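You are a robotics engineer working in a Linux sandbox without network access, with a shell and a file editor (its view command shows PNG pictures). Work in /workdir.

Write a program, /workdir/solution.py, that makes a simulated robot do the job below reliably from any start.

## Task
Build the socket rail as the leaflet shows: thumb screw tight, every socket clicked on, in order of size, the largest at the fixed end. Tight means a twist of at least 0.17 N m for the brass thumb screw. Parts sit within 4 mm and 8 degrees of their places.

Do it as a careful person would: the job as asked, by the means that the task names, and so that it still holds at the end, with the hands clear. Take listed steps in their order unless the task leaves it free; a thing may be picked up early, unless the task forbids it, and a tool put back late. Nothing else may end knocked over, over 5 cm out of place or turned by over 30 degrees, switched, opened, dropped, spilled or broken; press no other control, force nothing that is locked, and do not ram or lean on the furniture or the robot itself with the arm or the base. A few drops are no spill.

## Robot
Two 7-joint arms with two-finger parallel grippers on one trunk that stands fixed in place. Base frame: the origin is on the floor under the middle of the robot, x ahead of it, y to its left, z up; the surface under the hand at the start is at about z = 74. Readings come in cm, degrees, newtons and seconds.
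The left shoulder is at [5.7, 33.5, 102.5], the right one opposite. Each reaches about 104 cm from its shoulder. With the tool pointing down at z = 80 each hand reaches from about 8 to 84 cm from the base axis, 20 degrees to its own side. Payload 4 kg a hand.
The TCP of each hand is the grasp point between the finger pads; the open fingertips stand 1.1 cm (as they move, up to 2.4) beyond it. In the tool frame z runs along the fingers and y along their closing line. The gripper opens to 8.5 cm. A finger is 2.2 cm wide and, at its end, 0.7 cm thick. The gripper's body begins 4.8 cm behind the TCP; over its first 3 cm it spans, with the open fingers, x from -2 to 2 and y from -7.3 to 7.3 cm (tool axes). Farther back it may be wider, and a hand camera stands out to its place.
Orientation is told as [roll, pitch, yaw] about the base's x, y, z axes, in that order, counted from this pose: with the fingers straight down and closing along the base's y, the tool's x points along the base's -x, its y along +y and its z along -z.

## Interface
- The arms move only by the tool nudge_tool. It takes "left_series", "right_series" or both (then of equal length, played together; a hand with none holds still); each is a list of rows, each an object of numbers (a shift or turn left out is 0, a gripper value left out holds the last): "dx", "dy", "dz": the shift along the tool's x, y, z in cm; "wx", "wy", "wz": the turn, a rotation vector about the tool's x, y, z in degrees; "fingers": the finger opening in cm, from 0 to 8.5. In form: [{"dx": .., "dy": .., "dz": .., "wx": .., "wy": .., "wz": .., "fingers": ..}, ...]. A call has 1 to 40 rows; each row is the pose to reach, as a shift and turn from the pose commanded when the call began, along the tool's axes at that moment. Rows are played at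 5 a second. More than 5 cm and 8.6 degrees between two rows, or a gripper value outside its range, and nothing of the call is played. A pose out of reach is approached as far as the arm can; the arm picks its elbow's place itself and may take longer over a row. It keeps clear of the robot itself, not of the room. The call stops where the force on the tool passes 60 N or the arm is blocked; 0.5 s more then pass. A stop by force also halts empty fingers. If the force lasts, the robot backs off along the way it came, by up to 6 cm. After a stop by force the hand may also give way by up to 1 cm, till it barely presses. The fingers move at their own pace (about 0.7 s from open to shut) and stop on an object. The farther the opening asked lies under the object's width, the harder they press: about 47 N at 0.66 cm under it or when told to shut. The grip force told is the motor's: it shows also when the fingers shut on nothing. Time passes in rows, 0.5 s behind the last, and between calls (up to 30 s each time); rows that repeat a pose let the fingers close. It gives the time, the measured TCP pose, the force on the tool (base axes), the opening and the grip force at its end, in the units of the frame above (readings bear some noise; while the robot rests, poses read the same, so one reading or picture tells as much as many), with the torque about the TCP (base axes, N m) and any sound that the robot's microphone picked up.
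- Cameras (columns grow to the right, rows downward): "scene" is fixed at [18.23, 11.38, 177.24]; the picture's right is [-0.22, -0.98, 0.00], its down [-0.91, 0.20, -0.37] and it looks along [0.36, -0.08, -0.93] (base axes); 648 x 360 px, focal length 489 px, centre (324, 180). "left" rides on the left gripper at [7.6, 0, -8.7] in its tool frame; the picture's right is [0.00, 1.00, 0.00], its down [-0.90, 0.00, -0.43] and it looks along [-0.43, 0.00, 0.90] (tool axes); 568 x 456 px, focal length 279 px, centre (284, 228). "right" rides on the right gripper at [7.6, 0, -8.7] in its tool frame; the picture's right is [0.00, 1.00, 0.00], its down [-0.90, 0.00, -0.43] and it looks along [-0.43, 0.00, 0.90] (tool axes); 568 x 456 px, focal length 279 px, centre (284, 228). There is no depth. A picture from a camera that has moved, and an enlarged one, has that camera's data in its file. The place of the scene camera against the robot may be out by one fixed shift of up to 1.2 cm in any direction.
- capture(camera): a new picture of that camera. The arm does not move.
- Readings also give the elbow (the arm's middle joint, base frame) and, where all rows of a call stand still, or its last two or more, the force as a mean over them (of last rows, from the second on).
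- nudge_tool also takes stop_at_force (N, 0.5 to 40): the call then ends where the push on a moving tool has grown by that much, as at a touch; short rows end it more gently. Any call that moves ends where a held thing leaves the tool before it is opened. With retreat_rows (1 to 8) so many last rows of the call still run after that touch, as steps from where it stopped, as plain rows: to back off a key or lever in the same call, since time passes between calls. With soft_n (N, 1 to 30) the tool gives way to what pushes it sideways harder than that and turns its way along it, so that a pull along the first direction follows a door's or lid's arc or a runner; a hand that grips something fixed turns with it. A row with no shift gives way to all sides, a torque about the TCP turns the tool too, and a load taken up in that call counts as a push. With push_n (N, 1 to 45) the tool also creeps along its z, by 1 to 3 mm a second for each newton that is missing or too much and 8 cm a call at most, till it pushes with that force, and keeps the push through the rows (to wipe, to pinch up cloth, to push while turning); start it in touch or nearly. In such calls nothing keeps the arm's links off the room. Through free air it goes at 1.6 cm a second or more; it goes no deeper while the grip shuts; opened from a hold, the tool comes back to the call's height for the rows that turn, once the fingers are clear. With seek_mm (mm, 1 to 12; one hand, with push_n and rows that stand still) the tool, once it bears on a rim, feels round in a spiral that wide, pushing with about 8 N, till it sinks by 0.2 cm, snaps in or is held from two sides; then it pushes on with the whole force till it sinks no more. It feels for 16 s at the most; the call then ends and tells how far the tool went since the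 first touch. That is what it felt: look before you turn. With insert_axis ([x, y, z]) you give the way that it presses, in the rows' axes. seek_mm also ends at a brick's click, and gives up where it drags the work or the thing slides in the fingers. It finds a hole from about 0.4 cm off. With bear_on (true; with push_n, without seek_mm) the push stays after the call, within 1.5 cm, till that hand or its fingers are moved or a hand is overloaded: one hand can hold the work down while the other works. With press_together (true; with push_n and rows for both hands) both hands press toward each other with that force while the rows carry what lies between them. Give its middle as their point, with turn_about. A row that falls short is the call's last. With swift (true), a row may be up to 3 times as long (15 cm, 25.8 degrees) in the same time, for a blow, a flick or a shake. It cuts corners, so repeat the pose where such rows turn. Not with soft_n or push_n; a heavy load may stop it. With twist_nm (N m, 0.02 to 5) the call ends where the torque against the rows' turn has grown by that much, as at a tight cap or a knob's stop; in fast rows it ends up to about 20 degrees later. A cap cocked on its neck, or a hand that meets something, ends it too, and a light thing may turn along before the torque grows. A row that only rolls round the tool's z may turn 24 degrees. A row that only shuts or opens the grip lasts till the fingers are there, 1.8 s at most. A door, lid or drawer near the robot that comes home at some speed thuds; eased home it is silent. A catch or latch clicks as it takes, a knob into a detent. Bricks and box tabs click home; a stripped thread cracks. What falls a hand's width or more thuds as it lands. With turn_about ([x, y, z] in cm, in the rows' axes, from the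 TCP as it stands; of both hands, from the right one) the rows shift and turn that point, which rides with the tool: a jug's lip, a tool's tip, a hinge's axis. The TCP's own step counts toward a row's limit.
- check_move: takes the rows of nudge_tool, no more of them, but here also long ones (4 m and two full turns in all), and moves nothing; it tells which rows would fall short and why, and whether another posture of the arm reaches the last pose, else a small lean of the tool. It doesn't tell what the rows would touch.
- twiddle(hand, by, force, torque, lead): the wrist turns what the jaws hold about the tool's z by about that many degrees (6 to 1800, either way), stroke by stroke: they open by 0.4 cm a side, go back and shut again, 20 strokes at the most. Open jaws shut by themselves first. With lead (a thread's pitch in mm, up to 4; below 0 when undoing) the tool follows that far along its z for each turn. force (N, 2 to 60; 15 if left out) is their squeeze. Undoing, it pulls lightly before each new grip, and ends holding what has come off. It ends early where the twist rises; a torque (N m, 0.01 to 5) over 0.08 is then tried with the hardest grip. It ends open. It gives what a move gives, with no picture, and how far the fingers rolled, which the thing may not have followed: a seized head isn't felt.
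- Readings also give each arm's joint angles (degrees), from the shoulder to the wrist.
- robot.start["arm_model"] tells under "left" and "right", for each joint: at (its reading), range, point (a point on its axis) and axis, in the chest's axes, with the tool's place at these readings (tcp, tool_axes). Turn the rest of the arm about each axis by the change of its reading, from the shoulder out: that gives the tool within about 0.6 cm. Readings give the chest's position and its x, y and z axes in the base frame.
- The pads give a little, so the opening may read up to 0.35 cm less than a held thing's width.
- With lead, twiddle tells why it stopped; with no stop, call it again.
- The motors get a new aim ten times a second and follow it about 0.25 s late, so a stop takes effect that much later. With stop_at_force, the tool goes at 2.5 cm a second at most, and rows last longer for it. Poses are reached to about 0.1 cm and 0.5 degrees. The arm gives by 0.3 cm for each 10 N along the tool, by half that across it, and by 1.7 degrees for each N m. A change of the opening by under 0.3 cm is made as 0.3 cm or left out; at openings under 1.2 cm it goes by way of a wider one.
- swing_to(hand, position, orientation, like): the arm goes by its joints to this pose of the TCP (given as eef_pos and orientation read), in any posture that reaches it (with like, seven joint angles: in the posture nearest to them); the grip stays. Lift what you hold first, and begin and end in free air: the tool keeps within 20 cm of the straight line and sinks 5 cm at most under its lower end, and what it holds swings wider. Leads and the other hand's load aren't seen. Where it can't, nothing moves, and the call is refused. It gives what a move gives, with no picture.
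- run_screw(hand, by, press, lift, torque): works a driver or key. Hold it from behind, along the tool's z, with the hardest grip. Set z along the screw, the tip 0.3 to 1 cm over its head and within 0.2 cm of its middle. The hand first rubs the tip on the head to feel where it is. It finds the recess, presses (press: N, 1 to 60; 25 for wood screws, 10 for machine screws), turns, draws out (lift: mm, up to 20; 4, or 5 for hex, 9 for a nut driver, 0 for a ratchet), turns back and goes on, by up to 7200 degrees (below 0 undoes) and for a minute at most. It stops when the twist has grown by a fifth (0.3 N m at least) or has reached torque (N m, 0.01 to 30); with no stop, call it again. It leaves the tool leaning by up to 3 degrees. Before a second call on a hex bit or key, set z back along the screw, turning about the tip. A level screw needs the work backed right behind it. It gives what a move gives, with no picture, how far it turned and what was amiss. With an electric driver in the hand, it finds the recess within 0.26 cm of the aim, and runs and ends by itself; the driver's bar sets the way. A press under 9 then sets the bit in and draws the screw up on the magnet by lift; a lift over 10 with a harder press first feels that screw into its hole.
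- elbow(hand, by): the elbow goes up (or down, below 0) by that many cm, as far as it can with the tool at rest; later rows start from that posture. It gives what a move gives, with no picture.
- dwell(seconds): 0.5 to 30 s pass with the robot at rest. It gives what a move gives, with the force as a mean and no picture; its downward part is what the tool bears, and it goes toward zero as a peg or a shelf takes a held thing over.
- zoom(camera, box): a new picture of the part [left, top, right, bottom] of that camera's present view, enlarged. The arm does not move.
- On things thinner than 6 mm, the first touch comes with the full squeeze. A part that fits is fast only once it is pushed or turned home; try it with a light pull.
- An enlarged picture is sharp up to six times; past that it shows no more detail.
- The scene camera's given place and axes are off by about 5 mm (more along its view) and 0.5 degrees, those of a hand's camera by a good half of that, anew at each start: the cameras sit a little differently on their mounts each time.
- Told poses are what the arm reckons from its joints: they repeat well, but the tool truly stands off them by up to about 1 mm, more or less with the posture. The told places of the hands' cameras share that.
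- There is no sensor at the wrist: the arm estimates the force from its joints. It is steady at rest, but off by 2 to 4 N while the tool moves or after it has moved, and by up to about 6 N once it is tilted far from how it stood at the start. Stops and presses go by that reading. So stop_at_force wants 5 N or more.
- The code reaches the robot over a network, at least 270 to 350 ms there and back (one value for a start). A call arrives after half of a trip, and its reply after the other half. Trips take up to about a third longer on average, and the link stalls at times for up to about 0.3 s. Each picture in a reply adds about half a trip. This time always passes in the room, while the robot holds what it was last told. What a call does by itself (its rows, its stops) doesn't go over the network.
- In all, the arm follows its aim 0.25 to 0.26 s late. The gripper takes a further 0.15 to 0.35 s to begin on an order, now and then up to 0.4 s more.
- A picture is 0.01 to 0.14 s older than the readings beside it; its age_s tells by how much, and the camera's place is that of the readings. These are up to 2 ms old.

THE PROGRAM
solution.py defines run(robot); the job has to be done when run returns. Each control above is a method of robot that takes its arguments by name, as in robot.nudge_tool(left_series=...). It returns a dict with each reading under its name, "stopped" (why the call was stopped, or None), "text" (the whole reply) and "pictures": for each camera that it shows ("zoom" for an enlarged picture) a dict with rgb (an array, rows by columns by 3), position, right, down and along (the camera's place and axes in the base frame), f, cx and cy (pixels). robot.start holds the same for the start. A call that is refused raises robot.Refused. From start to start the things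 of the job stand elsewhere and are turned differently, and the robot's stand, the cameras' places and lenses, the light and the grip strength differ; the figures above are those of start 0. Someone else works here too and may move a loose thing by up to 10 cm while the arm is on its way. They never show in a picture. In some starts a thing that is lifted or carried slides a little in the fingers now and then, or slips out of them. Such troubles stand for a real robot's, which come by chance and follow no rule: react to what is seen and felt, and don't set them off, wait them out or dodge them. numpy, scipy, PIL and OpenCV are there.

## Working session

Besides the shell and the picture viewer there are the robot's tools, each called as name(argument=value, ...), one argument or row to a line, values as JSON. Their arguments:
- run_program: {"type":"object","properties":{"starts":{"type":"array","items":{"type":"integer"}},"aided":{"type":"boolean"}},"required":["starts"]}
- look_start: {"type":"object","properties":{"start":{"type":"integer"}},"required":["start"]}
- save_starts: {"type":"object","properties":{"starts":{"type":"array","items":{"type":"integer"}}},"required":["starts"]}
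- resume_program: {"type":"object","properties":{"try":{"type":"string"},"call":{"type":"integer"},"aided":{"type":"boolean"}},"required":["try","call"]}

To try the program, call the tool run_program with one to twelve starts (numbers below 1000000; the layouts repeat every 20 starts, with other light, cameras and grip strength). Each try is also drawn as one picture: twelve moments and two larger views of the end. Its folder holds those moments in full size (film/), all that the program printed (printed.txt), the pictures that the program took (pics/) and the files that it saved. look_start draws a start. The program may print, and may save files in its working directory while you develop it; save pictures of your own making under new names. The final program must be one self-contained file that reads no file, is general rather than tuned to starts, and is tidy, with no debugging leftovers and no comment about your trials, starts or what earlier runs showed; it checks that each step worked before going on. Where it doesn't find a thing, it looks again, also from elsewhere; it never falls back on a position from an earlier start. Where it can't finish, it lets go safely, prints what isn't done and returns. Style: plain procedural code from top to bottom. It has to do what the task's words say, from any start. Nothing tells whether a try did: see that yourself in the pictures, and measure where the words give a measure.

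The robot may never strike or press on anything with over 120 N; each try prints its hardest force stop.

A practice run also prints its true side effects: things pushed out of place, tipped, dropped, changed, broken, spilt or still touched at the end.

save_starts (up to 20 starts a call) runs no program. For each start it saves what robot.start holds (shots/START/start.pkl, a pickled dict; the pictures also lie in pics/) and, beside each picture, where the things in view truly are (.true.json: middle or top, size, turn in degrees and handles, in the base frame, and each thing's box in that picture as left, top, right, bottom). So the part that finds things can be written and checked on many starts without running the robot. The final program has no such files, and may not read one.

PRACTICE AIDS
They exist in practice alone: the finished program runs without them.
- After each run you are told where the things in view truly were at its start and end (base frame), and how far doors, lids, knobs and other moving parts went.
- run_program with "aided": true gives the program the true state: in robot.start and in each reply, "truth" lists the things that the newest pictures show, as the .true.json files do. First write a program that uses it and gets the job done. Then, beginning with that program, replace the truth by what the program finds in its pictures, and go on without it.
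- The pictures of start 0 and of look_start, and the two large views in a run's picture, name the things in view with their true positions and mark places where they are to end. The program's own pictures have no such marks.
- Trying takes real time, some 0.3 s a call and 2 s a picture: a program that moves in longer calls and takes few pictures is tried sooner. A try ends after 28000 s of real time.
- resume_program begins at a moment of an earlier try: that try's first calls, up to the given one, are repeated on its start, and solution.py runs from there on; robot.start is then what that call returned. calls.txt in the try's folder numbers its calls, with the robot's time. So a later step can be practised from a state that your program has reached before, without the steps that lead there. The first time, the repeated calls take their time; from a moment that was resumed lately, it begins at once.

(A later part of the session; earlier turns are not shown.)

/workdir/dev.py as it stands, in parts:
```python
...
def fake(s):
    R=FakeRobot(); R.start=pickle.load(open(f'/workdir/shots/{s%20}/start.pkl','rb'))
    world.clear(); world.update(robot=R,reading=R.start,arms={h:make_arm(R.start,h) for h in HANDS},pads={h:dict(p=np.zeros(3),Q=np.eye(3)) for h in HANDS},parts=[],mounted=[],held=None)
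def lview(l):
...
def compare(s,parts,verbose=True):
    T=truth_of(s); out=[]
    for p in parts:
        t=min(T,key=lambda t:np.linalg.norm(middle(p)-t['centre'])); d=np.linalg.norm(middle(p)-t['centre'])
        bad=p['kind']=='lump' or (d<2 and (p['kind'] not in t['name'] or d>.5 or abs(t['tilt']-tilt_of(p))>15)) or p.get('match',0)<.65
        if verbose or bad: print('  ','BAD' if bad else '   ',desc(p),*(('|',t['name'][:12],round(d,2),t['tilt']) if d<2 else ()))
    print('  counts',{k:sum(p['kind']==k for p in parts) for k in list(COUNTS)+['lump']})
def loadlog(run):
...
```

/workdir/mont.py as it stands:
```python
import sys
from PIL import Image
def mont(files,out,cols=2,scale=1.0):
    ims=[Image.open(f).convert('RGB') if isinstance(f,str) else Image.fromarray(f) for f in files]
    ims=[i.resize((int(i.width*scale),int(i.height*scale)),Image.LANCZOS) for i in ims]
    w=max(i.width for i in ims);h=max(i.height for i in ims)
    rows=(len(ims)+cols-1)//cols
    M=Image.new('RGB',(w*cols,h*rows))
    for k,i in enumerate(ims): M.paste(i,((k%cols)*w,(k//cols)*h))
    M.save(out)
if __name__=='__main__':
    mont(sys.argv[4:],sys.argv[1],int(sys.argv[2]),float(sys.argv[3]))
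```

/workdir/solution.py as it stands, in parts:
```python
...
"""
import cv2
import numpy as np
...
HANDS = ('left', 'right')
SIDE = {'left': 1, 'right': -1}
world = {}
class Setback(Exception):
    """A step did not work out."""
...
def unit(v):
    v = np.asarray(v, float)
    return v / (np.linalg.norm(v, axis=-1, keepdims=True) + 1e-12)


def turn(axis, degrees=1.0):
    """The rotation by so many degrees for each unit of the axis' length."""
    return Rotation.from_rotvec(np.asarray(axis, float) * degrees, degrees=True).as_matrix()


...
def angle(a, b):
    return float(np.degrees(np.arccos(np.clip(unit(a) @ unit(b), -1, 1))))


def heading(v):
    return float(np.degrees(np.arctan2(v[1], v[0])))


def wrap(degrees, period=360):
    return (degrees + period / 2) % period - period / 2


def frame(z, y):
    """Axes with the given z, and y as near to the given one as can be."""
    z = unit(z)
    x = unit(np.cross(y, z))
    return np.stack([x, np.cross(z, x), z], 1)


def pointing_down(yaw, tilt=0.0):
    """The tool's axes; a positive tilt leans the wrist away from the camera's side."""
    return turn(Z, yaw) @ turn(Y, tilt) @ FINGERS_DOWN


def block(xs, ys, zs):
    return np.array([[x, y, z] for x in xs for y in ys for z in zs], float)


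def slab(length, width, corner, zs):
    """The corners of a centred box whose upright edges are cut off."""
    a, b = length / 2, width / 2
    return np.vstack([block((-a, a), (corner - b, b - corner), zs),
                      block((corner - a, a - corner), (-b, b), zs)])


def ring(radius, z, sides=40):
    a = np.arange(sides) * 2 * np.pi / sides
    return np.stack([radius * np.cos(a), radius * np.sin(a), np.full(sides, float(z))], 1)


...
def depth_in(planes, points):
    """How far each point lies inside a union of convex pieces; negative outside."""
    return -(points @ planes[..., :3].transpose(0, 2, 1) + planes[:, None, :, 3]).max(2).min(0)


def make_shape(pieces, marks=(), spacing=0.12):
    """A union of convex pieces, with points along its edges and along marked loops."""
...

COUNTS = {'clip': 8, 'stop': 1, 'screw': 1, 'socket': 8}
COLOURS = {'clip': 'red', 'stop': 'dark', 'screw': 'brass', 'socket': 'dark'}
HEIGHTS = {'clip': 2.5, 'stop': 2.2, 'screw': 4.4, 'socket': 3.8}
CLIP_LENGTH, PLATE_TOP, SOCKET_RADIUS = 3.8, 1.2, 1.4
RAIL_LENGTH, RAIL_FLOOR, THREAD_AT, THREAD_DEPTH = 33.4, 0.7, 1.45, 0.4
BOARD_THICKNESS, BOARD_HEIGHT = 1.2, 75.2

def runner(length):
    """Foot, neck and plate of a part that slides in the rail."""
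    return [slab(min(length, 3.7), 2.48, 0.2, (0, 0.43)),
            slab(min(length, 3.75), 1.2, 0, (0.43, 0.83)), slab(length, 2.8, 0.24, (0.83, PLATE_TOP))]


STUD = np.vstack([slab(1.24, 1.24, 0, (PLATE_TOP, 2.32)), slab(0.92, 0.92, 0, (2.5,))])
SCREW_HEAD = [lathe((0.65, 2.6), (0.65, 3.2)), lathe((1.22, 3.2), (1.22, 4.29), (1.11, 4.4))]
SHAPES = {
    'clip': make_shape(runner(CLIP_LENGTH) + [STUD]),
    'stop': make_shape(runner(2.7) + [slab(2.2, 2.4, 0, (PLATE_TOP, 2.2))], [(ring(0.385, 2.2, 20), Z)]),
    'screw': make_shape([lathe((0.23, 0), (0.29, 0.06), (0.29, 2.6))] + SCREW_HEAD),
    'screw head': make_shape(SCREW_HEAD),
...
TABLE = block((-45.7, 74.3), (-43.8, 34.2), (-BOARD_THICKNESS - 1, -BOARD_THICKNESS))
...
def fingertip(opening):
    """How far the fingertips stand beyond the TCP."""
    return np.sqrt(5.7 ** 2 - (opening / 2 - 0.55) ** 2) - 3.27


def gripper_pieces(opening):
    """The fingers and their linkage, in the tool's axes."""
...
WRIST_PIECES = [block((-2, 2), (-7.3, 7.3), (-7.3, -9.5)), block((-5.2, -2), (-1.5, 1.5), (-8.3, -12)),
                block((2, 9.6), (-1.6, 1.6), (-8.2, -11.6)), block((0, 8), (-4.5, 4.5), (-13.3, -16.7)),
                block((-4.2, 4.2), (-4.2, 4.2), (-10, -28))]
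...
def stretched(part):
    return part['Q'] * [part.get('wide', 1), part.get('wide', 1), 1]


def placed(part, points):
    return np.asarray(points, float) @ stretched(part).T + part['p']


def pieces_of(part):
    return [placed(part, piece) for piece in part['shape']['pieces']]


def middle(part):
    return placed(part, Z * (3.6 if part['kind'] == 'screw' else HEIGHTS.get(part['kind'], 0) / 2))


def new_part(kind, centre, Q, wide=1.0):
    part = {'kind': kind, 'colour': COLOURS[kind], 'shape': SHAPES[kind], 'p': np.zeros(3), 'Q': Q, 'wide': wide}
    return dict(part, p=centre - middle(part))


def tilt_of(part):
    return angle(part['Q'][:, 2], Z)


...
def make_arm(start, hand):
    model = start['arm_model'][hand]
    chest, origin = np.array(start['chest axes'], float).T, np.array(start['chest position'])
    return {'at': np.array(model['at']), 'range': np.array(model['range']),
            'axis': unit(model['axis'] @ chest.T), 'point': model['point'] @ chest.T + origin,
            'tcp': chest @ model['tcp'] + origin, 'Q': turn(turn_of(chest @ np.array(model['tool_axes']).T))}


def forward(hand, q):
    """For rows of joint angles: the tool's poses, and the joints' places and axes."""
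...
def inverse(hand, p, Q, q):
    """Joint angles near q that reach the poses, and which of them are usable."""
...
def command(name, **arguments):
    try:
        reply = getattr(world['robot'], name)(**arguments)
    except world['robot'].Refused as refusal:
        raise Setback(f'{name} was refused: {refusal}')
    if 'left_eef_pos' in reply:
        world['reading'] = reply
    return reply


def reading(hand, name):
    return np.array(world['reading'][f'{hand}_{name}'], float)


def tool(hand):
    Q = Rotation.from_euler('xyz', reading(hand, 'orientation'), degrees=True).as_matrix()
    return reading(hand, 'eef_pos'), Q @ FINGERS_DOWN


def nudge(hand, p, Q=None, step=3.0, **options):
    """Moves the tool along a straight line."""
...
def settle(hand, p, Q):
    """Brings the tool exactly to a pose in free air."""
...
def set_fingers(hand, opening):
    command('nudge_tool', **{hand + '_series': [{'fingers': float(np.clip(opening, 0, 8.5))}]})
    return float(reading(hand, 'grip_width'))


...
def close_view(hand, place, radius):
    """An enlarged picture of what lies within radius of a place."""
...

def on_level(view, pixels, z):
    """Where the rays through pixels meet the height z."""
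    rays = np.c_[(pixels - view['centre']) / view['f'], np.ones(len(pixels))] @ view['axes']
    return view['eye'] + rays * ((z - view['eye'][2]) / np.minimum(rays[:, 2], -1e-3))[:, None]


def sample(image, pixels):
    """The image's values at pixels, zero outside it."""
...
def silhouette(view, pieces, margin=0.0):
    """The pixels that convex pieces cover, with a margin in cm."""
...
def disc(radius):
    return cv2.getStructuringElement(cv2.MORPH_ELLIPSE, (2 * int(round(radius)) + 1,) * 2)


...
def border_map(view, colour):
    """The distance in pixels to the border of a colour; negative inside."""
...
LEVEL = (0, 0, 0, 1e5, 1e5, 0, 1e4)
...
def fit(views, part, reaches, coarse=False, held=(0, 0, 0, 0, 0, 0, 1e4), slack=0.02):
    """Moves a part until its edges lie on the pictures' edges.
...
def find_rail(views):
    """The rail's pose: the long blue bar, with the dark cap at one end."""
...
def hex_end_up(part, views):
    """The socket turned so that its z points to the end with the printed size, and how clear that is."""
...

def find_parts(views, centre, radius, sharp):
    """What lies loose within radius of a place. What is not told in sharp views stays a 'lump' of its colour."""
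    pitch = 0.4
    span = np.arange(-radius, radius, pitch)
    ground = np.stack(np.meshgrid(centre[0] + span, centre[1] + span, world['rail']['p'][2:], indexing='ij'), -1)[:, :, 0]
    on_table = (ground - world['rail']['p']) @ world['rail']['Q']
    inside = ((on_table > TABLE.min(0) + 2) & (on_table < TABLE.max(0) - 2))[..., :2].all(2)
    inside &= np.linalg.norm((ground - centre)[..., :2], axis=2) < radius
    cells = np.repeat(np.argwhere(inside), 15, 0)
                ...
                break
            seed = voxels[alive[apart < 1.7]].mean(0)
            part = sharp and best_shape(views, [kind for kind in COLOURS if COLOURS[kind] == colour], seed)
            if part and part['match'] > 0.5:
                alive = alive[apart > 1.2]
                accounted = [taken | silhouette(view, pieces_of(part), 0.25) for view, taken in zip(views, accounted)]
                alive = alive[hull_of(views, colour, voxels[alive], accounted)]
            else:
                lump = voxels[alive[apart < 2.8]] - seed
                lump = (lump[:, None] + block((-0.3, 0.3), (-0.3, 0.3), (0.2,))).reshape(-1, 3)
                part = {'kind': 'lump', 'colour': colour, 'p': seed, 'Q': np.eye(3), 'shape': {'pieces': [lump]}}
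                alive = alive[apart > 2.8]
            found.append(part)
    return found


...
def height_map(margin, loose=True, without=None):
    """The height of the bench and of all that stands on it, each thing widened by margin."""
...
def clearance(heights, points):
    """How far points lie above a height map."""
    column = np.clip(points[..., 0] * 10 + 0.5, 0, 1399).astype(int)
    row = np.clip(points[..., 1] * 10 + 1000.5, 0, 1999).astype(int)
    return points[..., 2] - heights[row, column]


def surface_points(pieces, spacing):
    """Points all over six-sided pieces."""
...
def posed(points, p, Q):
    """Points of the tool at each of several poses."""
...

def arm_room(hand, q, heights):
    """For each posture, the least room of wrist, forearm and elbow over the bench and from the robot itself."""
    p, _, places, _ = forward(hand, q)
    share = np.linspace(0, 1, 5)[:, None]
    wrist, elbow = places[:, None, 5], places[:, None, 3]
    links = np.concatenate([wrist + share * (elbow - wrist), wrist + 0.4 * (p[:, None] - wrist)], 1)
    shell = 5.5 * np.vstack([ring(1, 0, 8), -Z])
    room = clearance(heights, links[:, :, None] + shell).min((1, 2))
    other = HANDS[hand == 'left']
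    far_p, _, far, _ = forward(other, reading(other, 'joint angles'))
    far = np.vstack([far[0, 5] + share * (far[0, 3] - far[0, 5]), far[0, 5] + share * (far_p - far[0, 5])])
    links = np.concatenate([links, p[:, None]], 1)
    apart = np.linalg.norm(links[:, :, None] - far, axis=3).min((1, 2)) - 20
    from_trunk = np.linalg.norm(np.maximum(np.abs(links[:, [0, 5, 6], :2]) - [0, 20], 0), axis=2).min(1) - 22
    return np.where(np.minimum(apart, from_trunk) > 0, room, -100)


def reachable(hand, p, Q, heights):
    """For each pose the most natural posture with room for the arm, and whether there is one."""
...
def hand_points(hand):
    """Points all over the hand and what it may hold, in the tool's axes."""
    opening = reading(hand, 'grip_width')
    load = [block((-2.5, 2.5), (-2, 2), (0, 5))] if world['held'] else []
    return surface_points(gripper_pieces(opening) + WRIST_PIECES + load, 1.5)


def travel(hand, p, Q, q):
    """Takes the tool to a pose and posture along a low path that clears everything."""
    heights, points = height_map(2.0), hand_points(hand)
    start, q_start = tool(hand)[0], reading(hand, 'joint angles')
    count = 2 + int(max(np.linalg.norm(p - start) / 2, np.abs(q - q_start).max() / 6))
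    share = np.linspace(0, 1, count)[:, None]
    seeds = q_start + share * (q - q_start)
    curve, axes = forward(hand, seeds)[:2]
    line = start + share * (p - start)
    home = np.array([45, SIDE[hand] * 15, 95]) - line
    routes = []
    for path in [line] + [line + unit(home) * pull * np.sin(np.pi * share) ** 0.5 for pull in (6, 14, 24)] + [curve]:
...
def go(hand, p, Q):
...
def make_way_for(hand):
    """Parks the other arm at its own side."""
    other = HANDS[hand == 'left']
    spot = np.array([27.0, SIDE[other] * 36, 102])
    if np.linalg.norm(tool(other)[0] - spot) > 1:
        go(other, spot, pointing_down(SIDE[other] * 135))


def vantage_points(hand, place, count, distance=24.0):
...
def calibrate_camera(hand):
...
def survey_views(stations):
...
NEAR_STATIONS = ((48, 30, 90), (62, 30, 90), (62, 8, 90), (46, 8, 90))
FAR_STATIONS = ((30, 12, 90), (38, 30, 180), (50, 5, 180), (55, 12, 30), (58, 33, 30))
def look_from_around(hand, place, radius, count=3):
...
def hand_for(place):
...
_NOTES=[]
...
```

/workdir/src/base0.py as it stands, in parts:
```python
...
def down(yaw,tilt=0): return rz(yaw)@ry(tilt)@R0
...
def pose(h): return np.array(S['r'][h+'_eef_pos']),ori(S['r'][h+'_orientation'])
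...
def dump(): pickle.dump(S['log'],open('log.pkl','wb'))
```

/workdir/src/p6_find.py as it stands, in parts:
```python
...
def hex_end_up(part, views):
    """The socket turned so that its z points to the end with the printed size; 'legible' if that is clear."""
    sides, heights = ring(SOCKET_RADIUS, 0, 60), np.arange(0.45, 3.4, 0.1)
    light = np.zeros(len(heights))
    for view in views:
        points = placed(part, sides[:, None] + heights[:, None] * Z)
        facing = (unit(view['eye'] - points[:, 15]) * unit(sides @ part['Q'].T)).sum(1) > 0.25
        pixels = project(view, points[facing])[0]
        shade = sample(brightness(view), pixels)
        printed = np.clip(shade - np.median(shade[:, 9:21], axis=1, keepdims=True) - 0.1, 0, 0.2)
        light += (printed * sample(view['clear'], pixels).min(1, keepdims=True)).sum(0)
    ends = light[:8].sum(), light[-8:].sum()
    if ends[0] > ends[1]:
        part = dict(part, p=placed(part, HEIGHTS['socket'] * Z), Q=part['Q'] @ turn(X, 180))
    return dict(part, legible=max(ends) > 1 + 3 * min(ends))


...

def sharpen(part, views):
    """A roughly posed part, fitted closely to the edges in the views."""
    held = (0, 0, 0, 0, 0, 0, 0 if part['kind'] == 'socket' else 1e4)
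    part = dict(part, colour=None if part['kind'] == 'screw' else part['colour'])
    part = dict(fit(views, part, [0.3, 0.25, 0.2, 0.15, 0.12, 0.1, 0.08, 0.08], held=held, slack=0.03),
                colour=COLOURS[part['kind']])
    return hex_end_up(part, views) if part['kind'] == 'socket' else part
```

```bash
cd /workdir && ls runs/012_start10; tail -5 runs/012_start10/calls.txt | cut -c1-250; wc -l runs/012_start10/calls.txt; cut -c1-600 runs/010_start0/printed.txt | tail -22; nproc; free -g
```

```text
calls.txt
film
film.png
log.pkl
pics
printed.txt
solution.py
204 322.7 s swing_to
205 323.0 s zoom
206 326.2 s swing_to
207 329.4 s swing_to
208 329.7 s zoom
208 runs/012_start10/calls.txt
seek t 83.6 [54.15, -9.82, 80.89] [0.1, -30.7, -90.2] F [-2.1, -0.1, -0.5] M [-0.06, -0.29, 0.36] w 2.43 46.9 ['the right tool went since the first touch: [-0.12, 0.08, -2.26]', 'stopped in row 3 (right hand): it sank and bears again, or is held from two sides; the commanded pose is now the measured one']
open t 85.9 [54.15, -9.82, 80.89] [0.1, -30.8, -90.2] F [-3.0, 0.0, -0.8] M [-0.04, -0.32, 0.37] w 3.99 0.0 []
top t 94.8 [54.15, -10.79, 81.59] [0.0, 0.3, -90.0] F [-1.4, -1.6, 0.6] M [0.12, -0.22, 0.18] w 2.43 46.9 []
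twiddle t 154.5 [54.08, -11.08, 81.51] [0.0, 0.7, -120.6] F [-2.0, 0.2, -0.2] M [-0.14, -0.32, 0.08] w 3.63 0.1 ['fingers rolled: 750.0', 'strokes: 5']
twiddle t 223.4 [54.11, -10.88, 81.51] [1.0, 0.5, -42.6] F [-1.5, -1.9, -0.8] M [0.21, -0.32, 0.09] w 3.63 0.0 ['fingers rolled: 682.0', 'strokes: 6', 'stopped: the twist at the wrist rose to the torque asked for']
twiddle t 236.3 [54.14, -10.89, 81.51] [0.9, 0.4, -44.4] F [-1.9, -1.7, -0.5] M [0.16, -0.35, -0.13] w 3.72 0.1 ['fingers rolled: 2.0', 'strokes: 2', 'stopped: the twist at the wrist rose to the torque asked for']
2
               total        used        free      shared  buff/cache   available
Mem:               3           0           3           0           0           3
Swap:              0           0           0
```

```bash
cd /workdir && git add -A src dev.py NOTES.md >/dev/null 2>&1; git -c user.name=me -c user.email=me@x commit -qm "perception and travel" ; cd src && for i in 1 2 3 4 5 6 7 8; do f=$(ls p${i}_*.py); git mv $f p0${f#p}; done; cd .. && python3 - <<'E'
import re
def sub(f,a,b):
    s=open(f).read(); assert s.count(a)==1,(f,a,s.count(a)); open(f,'w').write(s.replace(a,b))
sub('src/p01_geom.py','''def wrap(degrees''','''def distance(a, b):
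    return float(np.linalg.norm(a - b))


def wrap(degrees''')
sub('src/p02_shapes.py','''COUNTS = {'clip': 8, 'stop': 1, 'screw': 1, 'socket': 8}
''','''SOCKET_WIDTHS = np.array([3.5, 3.23, 3.085, 2.9, 2.665, 2.48, 2.35, 2.22])
STEPS = ['clip'] * 8 + ['stop', 'screw'] + [f'socket {size}' for size in (24, 22, 21, 19, 17, 15, 13, 10)]
''')
sub('src/p02_shapes.py','''def runner(length):
    """Foot, neck and plate of a part that slides in the rail."""
''','''def runner(length):
    """Foot, neck and plate of a part that slides in the rail."""
''')
sub('src/p02_shapes.py','''SHAPES = {
    'clip': make_shape(runner(CLIP_LENGTH) + [STUD]),
    'stop': make_shape(runner(2.7) + [slab(2.2, 2.4, 0, (PLATE_TOP, 2.2))], [(ring(0.385, 2.2, 20), Z)]),
''','''CLIP, STOP = runner(CLIP_LENGTH) + [STUD], runner(2.7) + [slab(2.2, 2.4, 0, (PLATE_TOP, 2.2))]
STOP_HOLE = [(ring(0.385, 2.2, 20), Z)]
SHAPES = {
    'clip': make_shape(CLIP),
    'clip top': make_shape(CLIP[2:]),
    'stop': make_shape(STOP, STOP_HOLE),
    'stop top': make_shape(STOP[2:], STOP_HOLE),
''')
sub('src/p02_shapes.py','''    part = {'kind': kind, 'colour': COLOURS[kind], 'shape': SHAPES[kind], 'p': np.zeros(3), 'Q': Q, 'wide': wide}
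    return dict(part, p=centre - middle(part))
''','''    part = {'kind': kind, 'name': kind, 'colour': COLOURS[kind], 'shape': SHAPES[kind], 'p': 0, 'Q': Q, 'wide': wide}
    return dict(part, p=centre - middle(part))


def carried(part, p, Q):
    """A part that is given in the axes p, Q, in the base frame."""
    return dict(part, p=p + Q @ part['p'], Q=Q @ part['Q'])


def relative(part, p, Q):
    return dict(part, p=(part['p'] - p) @ Q, Q=Q.T @ part['Q'])
''')
sub('src/p03_arm.py','''        world['reading'] = reply
    return reply
''','''        world['reading'] = reply
    held = world['held']
    if held and abs(reading(held['hand'], 'grip_width') - held['width']) > 0.4:
        world['held'] = None
        raise Setback(f'the {held["name"]} slipped out of the fingers')
    return reply
''')
sub('src/p04_view.py','''def on_level(view, pixels, z):
    """Where the rays through pixels meet the height z."""
    rays = np.c_[(pixels - view['centre']) / view['f'], np.ones(len(pixels))] @ view['axes']
    return view['eye'] + rays * ((z - view['eye'][2]) / np.minimum(rays[:, 2], -1e-3))[:, None]


''','')
sub('src/p06_find.py','''                lump = voxels[alive[apart < 2.8]] - seed
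                lump = (lump[:, None] + block((-0.3, 0.3), (-0.3, 0.3), (0.2,))).reshape(-1, 3)
                part = {'kind': 'lump', 'colour': colour, 'p': seed, 'Q': np.eye(3), 'shape': {'pieces': [lump]}}
                alive = alive[apart > 2.8]
''','''                part = new_lump(colour, seed, voxels[alive[apart < 2.8]], (apart < 2.8).sum() * pitch ** 3)
                alive = alive[apart > 2.8]
''')
sub('src/p06_find.py','''def find_parts(''','''def new_lump(colour, centre, points, volume):
    """Something of a colour whose kind and pose are not known."""
    points = ((points - centre)[:, None] + block((-0.3, 0.3), (-0.3, 0.3), (0.2,))).reshape(-1, 3)
    return {'kind': 'lump', 'name': 'lump', 'colour': colour, 'p': centre, 'Q': np.eye(3),
            'shape': {'pieces': [points]}, 'volume': volume}


def find_parts(''')
s=open('src/p06_find.py').read()
s=s[:s.index('def sharpen')]+'''def sharpen(part):
    """A roughly posed part, fitted closely to the edges in its views; a lump if that stays in doubt."""
    kind, views = part['kind'], part.pop('views')
    starts = [part]
    if kind == 'screw':
        level = frame(part['Q'][:, 2] * [1, 1, 0] + 1e-6 * X, Z)
        starts += [new_part(kind, middle(part), turn(Z, a + b) @ level) for a in (0, 180) for b in (-14, 0, 14)]
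        starts = [dict(start, colour=None) for start in starts]
    held = (0, 0, 0, 0, 0, 0, 0 if kind == 'socket' else 1e4)
    part = max((fit(views, start, [0.3, 0.25, 0.2, 0.15, 0.12, 0.1, 0.08, 0.08], held=held, slack=0.03)
                for start in starts), key=lambda t: t['match'])
    sure = part['match'] > 0.5
    if kind == 'socket':
        part, legible = hex_end_up(part, views)
        misfit = np.abs(SOCKET_WIDTHS - 2 * SOCKET_RADIUS * part['wide'])
        part.update(name=STEPS[10 + misfit.argmin()], wide=SOCKET_WIDTHS[misfit.argmin()] / (2 * SOCKET_RADIUS))
        sure = sure and legible and misfit.min() < 0.055
    if not sure:
        return new_lump(COLOURS[kind], middle(part), np.vstack(pieces_of(part)), 10)
    z = Z if tilt_of(part) < 4 else part['Q'][:, 2]
    y = part['Q'][:, 1] if kind in ('clip', 'stop') else np.cross(Z, z) + 1e-3 * Y
    return dict(new_part(kind, middle(part), frame(z, y), part['wide']), name=part['name'], match=part['match'])


'''
open('src/p06_find.py','w').write(s)
sub('src/p06_find.py','''printed size; 'legible' if that is clear."""''','''printed size, and whether that is clear."""''')
sub('src/p06_find.py','''    return dict(part, legible=max(ends) > 1 + 3 * min(ends))''','''    return part, max(ends) > 1 + 3 * min(ends)''')
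sub('src/p07_move.py','''forward(other, reading(other, 'joint angles'))''','''forward(other, world['parked'][other])''')
sub('src/p07_move.py','''    opening = reading(hand, 'grip_width')
    load = [block((-2.5, 2.5), (-2, 2), (0, 5))] if world['held'] else []
    return surface_points(gripper_pieces(opening) + WRIST_PIECES + load, 1.5)
''','''    points = surface_points(gripper_pieces(reading(hand, 'grip_width')) + WRIST_PIECES, 1.5)
    return np.vstack([points] + (pieces_of(world['held']) if world['held'] else []))
''')
sub('src/p07_move.py','''    heights, points = height_map(2.0), hand_points(hand)
    start,''','''    heights, points = np.maximum(height_map(2.0), BOARD_HEIGHT + 2.8), hand_points(hand)
    start,''')
sub('src/p07_move.py','''        go(other, spot, pointing_down(SIDE[other] * 135))
''','''        go(other, spot, pointing_down(SIDE[other] * 135))
        world['parked'][other] = reading(other, 'joint angles')
''')
E
cat >> src/p08_look.py <<'E'
def look_at(place):
    """Brings the map up to date around a place."""
    views = look_from_around(hand_for(place), place, 8)
    found = [part if part['kind'] == 'lump' else sharpen(part) for part in find_parts(views, place, 7, True)]
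    found = [part for part in found if distance(middle(part)[:2], place[:2]) < (4.5 if part['kind'] == 'lump' else 6)]
    kept = [old for old in world['parts'] if distance(middle(old)[:2], place[:2]) > 4.5]
    world['parts'] = found + [old for old in kept if not any(alike(old, new) for new in found)]


def alike(a, b):
    """Whether two entries of the map stand for the same thing."""
    rough = 'lump' in (a['kind'], b['kind'])
    return a['colour'] == b['colour'] and distance(middle(a)[:2], middle(b)[:2]) < (2.6 if rough else 1.5)


def survey(views):
    """Maps the whole bench roughly; what is known closely stays if it still shows."""
    lumps = find_parts(views, placed(world['rail'], [14, -5, 0]), 65, False)
    known = [part for part in world['parts'] if part['kind'] != 'lump' and any(alike(part, lump) for lump in lumps)]
    world['parts'] = known + [lump for lump in lumps if not any(alike(part, lump) for part in known)]


def missing():
    return Counter(STEPS) - Counter(part['name'] for part in world['parts'] + world['mounted'])


def take_stock():
    """Looks at one lump after the other, then all over the bench, until every part is known."""
    for stations in (None, NEAR_STATIONS, FAR_STATIONS + NEAR_STATIONS):
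        if stations:
            views = survey_views(stations)
            if stations is not NEAR_STATIONS:
                world['parts'] = []
            survey(views)
        place, tried = np.array([60, -60, 0]), []
        while missing():
            lumps = [part for part in world['parts'] if part['kind'] == 'lump'
                     and sum(distance(part['p'], other) < 3 for other in tried) < 2]
            if not lumps:
                break
            place = min(lumps, key=lambda lump: distance(lump['p'], place) + 100 * (lump['volume'] < 5))['p']
            tried.append(place)
            look_at(place)
        else:
            world['parts'] = [part for part in world['parts'] if part['kind'] != 'lump']
            return


def locate_rail():
    """Finds the rail and the lumps in wide pictures, then measures the rail's two ends closely."""
    for stations in (NEAR_STATIONS, FAR_STATIONS + NEAR_STATIONS):
        views = survey_views(stations)
        world['rail'] = find_rail(views)
        if world['rail']:
            break
    else:
        raise Setback('the rail is not to be seen')
    survey(views)
    ends = placed(world['rail'], [[RAIL_LENGTH - 1, 0, 1], [0, 0, 1]])
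    views = look_from_around('left', ends[0], 5, 2) + look_from_around('right', ends[1], 5, 3)
    world['rail'] = fit(views, world['rail'], [0.3, 0.25, 0.2, 0.15, 0.1, 0.08, 0.06], held=LEVEL, slack=0.03)


def refit(hand, part, hidden_by=()):
    """A part as one close picture shows it, given that it rests where it was thought to; None if it doesn't."""
    view = close_view(hand, middle(part), 4)
    view['clear'] *= ~silhouette(view, [piece for other in hidden_by for piece in pieces_of(other)], 0.1)
    start = dict(part, colour=None if part['kind'] == 'screw' else part['colour'])
    held = (0.01, 0.01, 0.3, 1e3, 1e3, 0.01 if part['kind'] != 'socket' else 1e3, 1e4)
    seen = fit([view], start, [0.4, 0.3, 0.25, 0.2, 0.15, 0.1, 0.08, 0.06], held=held, slack=0.001)
    if seen['match'] > 0.45 and distance(middle(seen), middle(part)) < 0.6:
        return dict(seen, colour=part['colour'])


def refit_held(hand):
    """Measures anew how the held part sits in the fingers."""
    held = world['held']
    view = close_view(hand, middle(carried(held, *tool(hand))), 3.5)
    border_map(view, held['colour'])
    p, Q = view['tool']
    view = dict(view, eye=(view['eye'] - p) @ Q, axes=view['axes'] @ Q)
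    firm = (0.002, 1, 0.002, 1, 0.002, 1, 1e4)
    start = dict(held, colour=None if held['kind'] == 'screw' else held['colour'])
    starts = [start, fit([view], held, [1.0, 0.7, 0.5, 0.4, 0.3, 0.2], True, firm, 0.001)]
    seen = max((fit([view], dict(t, colour=start['colour']), [0.3, 0.25, 0.2, 0.15, 0.1, 0.08, 0.06], held=firm, slack=0.001)
                for t in starts), key=lambda t: t['match'])
    if seen['match'] < 0.4:
        raise Setback(f'the {held["name"]} does not sit in the fingers as it should')
    world['held'] = dict(seen, colour=held['colour'])


E
sed -i 's/^import cv2$/from collections import Counter\n\nimport cv2/' src/p01_geom.py
cat > src/p09_plan.py <<'E'
# ---------------------------------------------------------------- choosing grips
# A hold is a part in the tool's axes. A goal tells where and how tilted a part may be set down.

HOVER = 6.5
PAD_SPOTS = ((0, 1.3), (0, 0.9), (0.4, 0.9), (-0.4, 0.9), (0, 0.5), (0.3, 0.5), (-0.3, 0.5), (0.6, 0.5), (-0.6, 0.5))
ALL_ROUND = [turn(Z, a) @ Y for a in range(0, 180, 15)]


def grips_of(part):
    """Where a part can be pinched: height on its axis, closing axis, width, and a penalty."""
    return {'clip': [(1.85, Y, 1.24, 0), (1.85, X, 1.24, 0.3), (0.9, X, 3.8, 2), (1.0, Y, 2.8, 2)],
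            'stop': [(1.85, Y, 2.4, 0), (1.85, X, 2.2, 0.3), (0.9, X, 2.7, 1.5), (1.0, Y, 2.8, 2)],
            'screw': [(3.8, y, 2.44, 0) for y in ALL_ROUND] + [(1.4, y, 0.58, 2) for y in ALL_ROUND],
            'socket': [(2.3, y, 2 * SOCKET_RADIUS * part['wide'], 0) for y in ALL_ROUND] + [(1.9, Z, 3.8, 3)],
            }[part['kind']]


def tool_for(hold, part):
    """The tool's pose at which what it holds has the part's pose."""
    Q = part['Q'] @ hold['Q'].T
    return part['p'] - Q @ hold['p'], Q


def way_out(Q):
    """The steepest direction in which the fingers can slide off a part."""
    y = Q[..., 1]
    return unit(Z - y * y[..., 2:])


def strain(Q):
    """How awkward the tool's attitude is near the bench."""
    lean, slope = np.degrees(np.arctan2(Q[2, 0], -Q[2, 2])), np.degrees(np.arcsin(np.clip(Q[2, 1], -1, 1)))
    if not -47 < lean < 68 or abs(slope) > 42:
        return np.inf
    return (lean / (60 if lean > 0 else 40)) ** 2 + (slope / 20) ** 2


def lean_for(axis, tilt):
    """The easiest tilt of the tool at which an axis, given in the tool's axes, has a tilt."""
    if abs(axis[1]) > 0.9:
        return 0 if tilt == 90 else 180
    upright = np.degrees(np.arctan2(axis[0], -axis[2]))
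    return min(wrap(upright + tilt), wrap(upright - tilt), key=lambda lean: strain(pointing_down(0, lean)))


@lru_cache
def gripper_points(opening):
    """Points on the fingers, and on the rest of the hand."""
    pieces = gripper_pieces(opening)
    return surface_points(pieces[:3] + pieces[5:8], 0.45), surface_points(pieces[3:5] + pieces[8:] + WRIST_PIECES, 1.2)


def has_room(p, Q, openings, maps):
    """For each pose, whether fingers and hand clear the bench there and on the way out."""
    good = np.ones(len(p), bool)
    for rise, opening in [(0, w) for w in openings] + [(r, openings[-1]) for r in (1.5, 3)] + [(HOVER, 8.5)]:
        for points, heights, least in zip(gripper_points(opening), maps, (0.12, 0.5)):
            if good.any():
                at = p[good] + rise * way_out(Q[good])
                good[good] = clearance(heights, posed(points, at, Q[good])).min(1) > least
    return good


def clears_part(part, p, Q, width, opening):
    """Whether the fingers come to their place without touching the part."""
    points = [gripper_points(width + 0.3)[0] @ Q.T + p]
    points += [gripper_points(opening)[0] @ Q.T + p + rise * way_out(Q) for rise in (0, 0.7, 1.5, 2.5)]
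    points = (np.vstack(points) - part['p']) @ np.linalg.inv(stretched(part)).T
    return depth_in(part['shape']['planes'], points[np.linalg.norm(points - 2 * Z, axis=1) < 3.5]).max(initial=-1) < -0.08


def hover_postures(hand, p, Q, heights):
    """The postures over the poses, and whether both pose and posture can be had."""
    q, good = reachable(hand, p + HOVER * way_out(Q), Q, heights)
    if good.any():
        lower, usable = inverse(hand, p[good], Q[good], q[good])
        good[good] = usable & (lower[:, 3] > 22) & (np.abs(lower[:, 5]) > 10) & (arm_room(hand, lower, heights) > 1)
    return q, good


def placement(hand, hold, goal, maps, q_from):
    """The tool's pose that sets the held part down at the goal, and the posture over it; None if there is none."""
    lean = lean_for(hold['Q'][:, 2], goal['tilt'])
    Q = np.array([pointing_down(yaw, lean) for yaw in goal['yaws']])
    if 'along' in goal:
        Q = Q[np.abs(Q @ hold['Q'][:, 0] @ goal['along']) > 0.9]
    if strain(pointing_down(0, lean)) > goal.get('strain', 9) or not len(Q) or not len(goal['spots']):
        return None
    foot = Q @ middle(hold)
    foot[:, 2] = (Q @ np.vstack(pieces_of(hold)).T)[:, 2].min(1)
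    for spot in goal['spots']:
        p = spot - foot
        good = has_room(p, Q, (hold['width'], hold['opening']), maps)
        if goal['tilt'] == 90 and good.any():
            again = np.array([pointing_down(heading(z), 60) for z in Q @ hold['Q'][:, 2]])
            at = spot + 1.5 * Z - 1.2 * again[:, :, 2]
            good &= has_room(at, again, (4.5,), maps) & hover_postures(goal['next'], at, again, maps[1])[1]
        if good.any():
            q, usable = hover_postures(hand, p[good], Q[good], maps[1])
            if usable.any():
                best = (np.abs(q - q_from) @ [1, 1, 2, 1, 1, 1, 0.3] + 1e4 * ~usable).argmin()
                return p[good][best], Q[good][best], q[best]


def maps_without(part):
    return height_map(0.2, without=part), height_map(0.9, without=part)


def plan_grip(hand, part, goal):
    """The best hold by which the hand can take a part and set it down at the goal; None if there is none."""
    maps, roomy = maps_without(part), height_map(0.55, without=part)
    ways = []
    for height, axis, width, penalty in goal.get('grips') or grips_of(part):
        for degrees in range(0, 360, 15):
            for sign in (1, -1):
                Q = frame(turn(axis, degrees) @ (X if axis[2] else -Z), sign * axis)
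                there = strain(pointing_down(0, lean_for(Q[2], goal['tilt'])))
                if there <= goal.get('strain', 9) and strain(part['Q'] @ Q) < 9:
                    ways.append((penalty + there + strain(part['Q'] @ Q), placed(part, height * Z), part['Q'] @ Q, width))
    if not ways:
        return None
    axes = np.array([way[2] for way in ways])
    q, good = hover_postures(hand, np.array([way[1] for way in ways]) - 1.5 * axes[:, :, 2], axes, maps[1])
    options = []
    for k in np.flatnonzero(good):
        cost, centre, Q, width = ways[k]
        cost += abs(q[k, 6]) / 400 + abs(q[k, 2]) / 100
        for shift, depth in goal.get('pad spots', PAD_SPOTS):
            p = centre - Q @ [shift, 0, fingertip(width) - depth]
            for opening, penalty in ((width + 1.3, 0), (width + 0.6, 0.8)):
                cramped = clearance(roomy, gripper_points(opening)[0][::3] @ Q.T + p).min() < 0.12
                options.append((cost + penalty + 0.8 * abs(shift) - 0.7 * depth + 0.6 * cramped, k, p, opening))
    rejected = set()
    for cost, k, p, opening in sorted(options, key=lambda option: option[0]):
        _, _, Q, width = ways[k]
        if k in rejected or not has_room(p[None], Q[None], (width, opening), maps)[0]:
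            continue
        if clears_part(part, p, Q, width, opening):
            hold = dict(relative(part, p, Q), hand=hand, width=width, opening=opening, posture=q[k], cost=cost)
            if placement(hand, hold, goal, maps, q[k]):
                return hold
            rejected.add(k)


def free_ground(hand, part, tilt):
    """The goal of setting a part down nearby, on level ground with nothing near that the hand reaches with ease."""
    heights = height_map(0, without=part)[::5, ::5]
    level = cv2.dilate(heights, disc(10)) - cv2.erode(heights, disc(6)) < 0.05
    rows, columns = np.nonzero(level)
    points = np.c_[columns / 2, rows / 2 - 100, heights[level]]
    reach = np.linalg.norm(points[:, :2] - world['arms'][hand]['point'][1, :2], axis=1)
    on_table = (points - world['rail']['p']) @ world['rail']['Q']
    points = points[((on_table > TABLE.min(0) + 15) & (on_table < TABLE.max(0) - 15))[:, :2].all(1)
                    & (points[:, 0] > 37) & (reach < 62) & (points[:, 2] < world['rail']['p'][2] + 0.1)]
    spots = []
    while len(points) and len(spots) < 12:
        spots.append(points[np.linalg.norm(points - middle(part), axis=1).argmin()])
        points = points[np.linalg.norm(points - spots[-1], axis=1) > 7]
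    return {'spots': spots, 'yaws': range(0, 360, 30), 'tilt': tilt, 'next': hand}


E
sed -i 's/^from collections import Counter$/from collections import Counter\nfrom functools import lru_cache/' src/p01_geom.py
cat > src/p10_carry.py <<'E'
# ---------------------------------------------------------------- taking and setting down

def forget(part):
    world['parts'] = [other for other in world['parts'] if other is not part]


def grasp(part, hold):
    """Closes the fingers on a part, having seen that it is still there. Returns the hold as it came out."""
    hand = hold['hand']
    world['place'] = middle(part)
    p, Q = tool_for(hold, part)
    make_way_for(hand)
    set_fingers(hand, 8.5)
    travel(hand, p + HOVER * way_out(Q), Q, hold['posture'])
    seen = refit(hand, part)
    if not seen:
        raise Setback(f'the {part["name"]} is not where it was')
    p, Q = tool_for(hold, seen)
    set_fingers(hand, hold['opening'])
    nudge(hand, p + 3 * way_out(Q), Q, stop_at_force=8)
    nudge(hand, p, Q, stop_at_force=8)
    if distance(tool(hand)[0], p) > 0.3:
        raise Setback(f'something is in the way of the fingers at the {part["name"]}')
    width = set_fingers(hand, 0)
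    if abs(width - hold['width'] + 0.02) > (0.06 if part['kind'] == 'socket' else 0.2):
        raise Setback(f'the fingers closed to {width} cm on the {part["name"]}')
    shift = (p - tool(hand)[0]) @ Q * [1, 0, 1]
    return dict(hold, p=hold['p'] + shift, width=width)


def take(part, hold):
    world['held'] = grasp(part, hold)
    forget(part)
    p, Q = tool(hold['hand'])
    nudge(hold['hand'], p + 3.5 * way_out(Q), step=1.0)


def let_go(hand, opening):
    """Opens the fingers and draws them off upward."""
    world['held'] = None
    set_fingers(hand, opening)
    p, Q = tool(hand)
    nudge(hand, p + HOVER * way_out(Q), stop_at_force=20)


def carry_to(goal):
    """Brings the held part over its goal. Returns the tool's pose at the goal."""
    hold = world['held']
    hand = hold['hand']
    found = placement(hand, hold, goal, maps_without(None), reading(hand, 'joint angles'))
    if not found:
        raise Setback(f'there is no room to set the {hold["name"]} down')
    p, Q, q = found
    travel(hand, p + 5 * way_out(Q), Q, q)
    return p, Q


def set_down(goal):
    """Sets the held part down by touch and enters it in the map."""
    hold = world['held']
    hand = hold['hand']
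    p, Q = carry_to(goal)
    part = carried(hold, p, Q)
    world['place'] = middle(part)
    nudge(hand, p + 1.0 * Z, Q, stop_at_force=8)
    touch = nudge(hand, p - 0.15 * Z, Q, step=0.3, stop_at_force=6)
    if tool(hand)[0][2] > p[2] + 0.9:
        raise Setback(f'something is in the way of the {hold["name"]}')
    if touch['stopped']:
        nudge(hand, tool(hand)[0] + 0.1 * Z)
    world['parts'].insert(0, dict(part, Q=frame(Z, part['Q'][:, 1])) if goal['tilt'] == 0 else part)
    let_go(hand, hold['opening'])
    if goal['tilt']:
        look_at(middle(part))


def move(part, goal, hands):
    """Takes a part to a goal with the first hand that can; tells whether one could."""
    for hand in hands:
        hold = plan_grip(hand, part, goal)
        if hold:
            take(part, hold)
            set_down(goal)
            return True
    return False


def move_aside(part, hand):
    """Takes a part to free ground within the hand's reach, upright if that can be done in one go."""
    tilts = {'socket': (0, 90), 'screw': (90,)}.get(part['kind'], (0, 15, 30, 90))
    hands = sorted(HANDS, key=lambda other: other != hand_for(middle(part)))
    return any(move(part, free_ground(hand, part, tilt), hands) for tilt in tilts)


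def make_handy(part, hand):
    """Moves a part to where it is easier to take, or else one of the parts that hem it in."""
    others = [other for other in world['parts'] if other['kind'] != 'lump' and distance(middle(other), middle(part)) < 9]
    for other in sorted(others, key=lambda other: distance(middle(other), middle(part))):
        if move_aside(other, hand if other is part else hand_for(middle(other))):
            return
    raise Setback(f'there is no way to take the {part["name"]}')


def loose(name):
    parts = [part for part in world['parts'] if part['name'] == name]
    if not parts:
        raise Setback(f'the {name} is not to be found')
    return parts


def fetch(name, hand, goal):
    """Takes a part in a hold that suits the goal, standing it up or bringing it nearer first where that is needed."""
    for _ in range(6):
        plans = [(part, plan_grip(hand, part, goal)) for part in loose(name)]
        part, hold = min(plans, key=lambda plan: plan[1]['cost'] if plan[1] else 100 + tilt_of(plan[0]))
        if hold:
            return take(part, hold)
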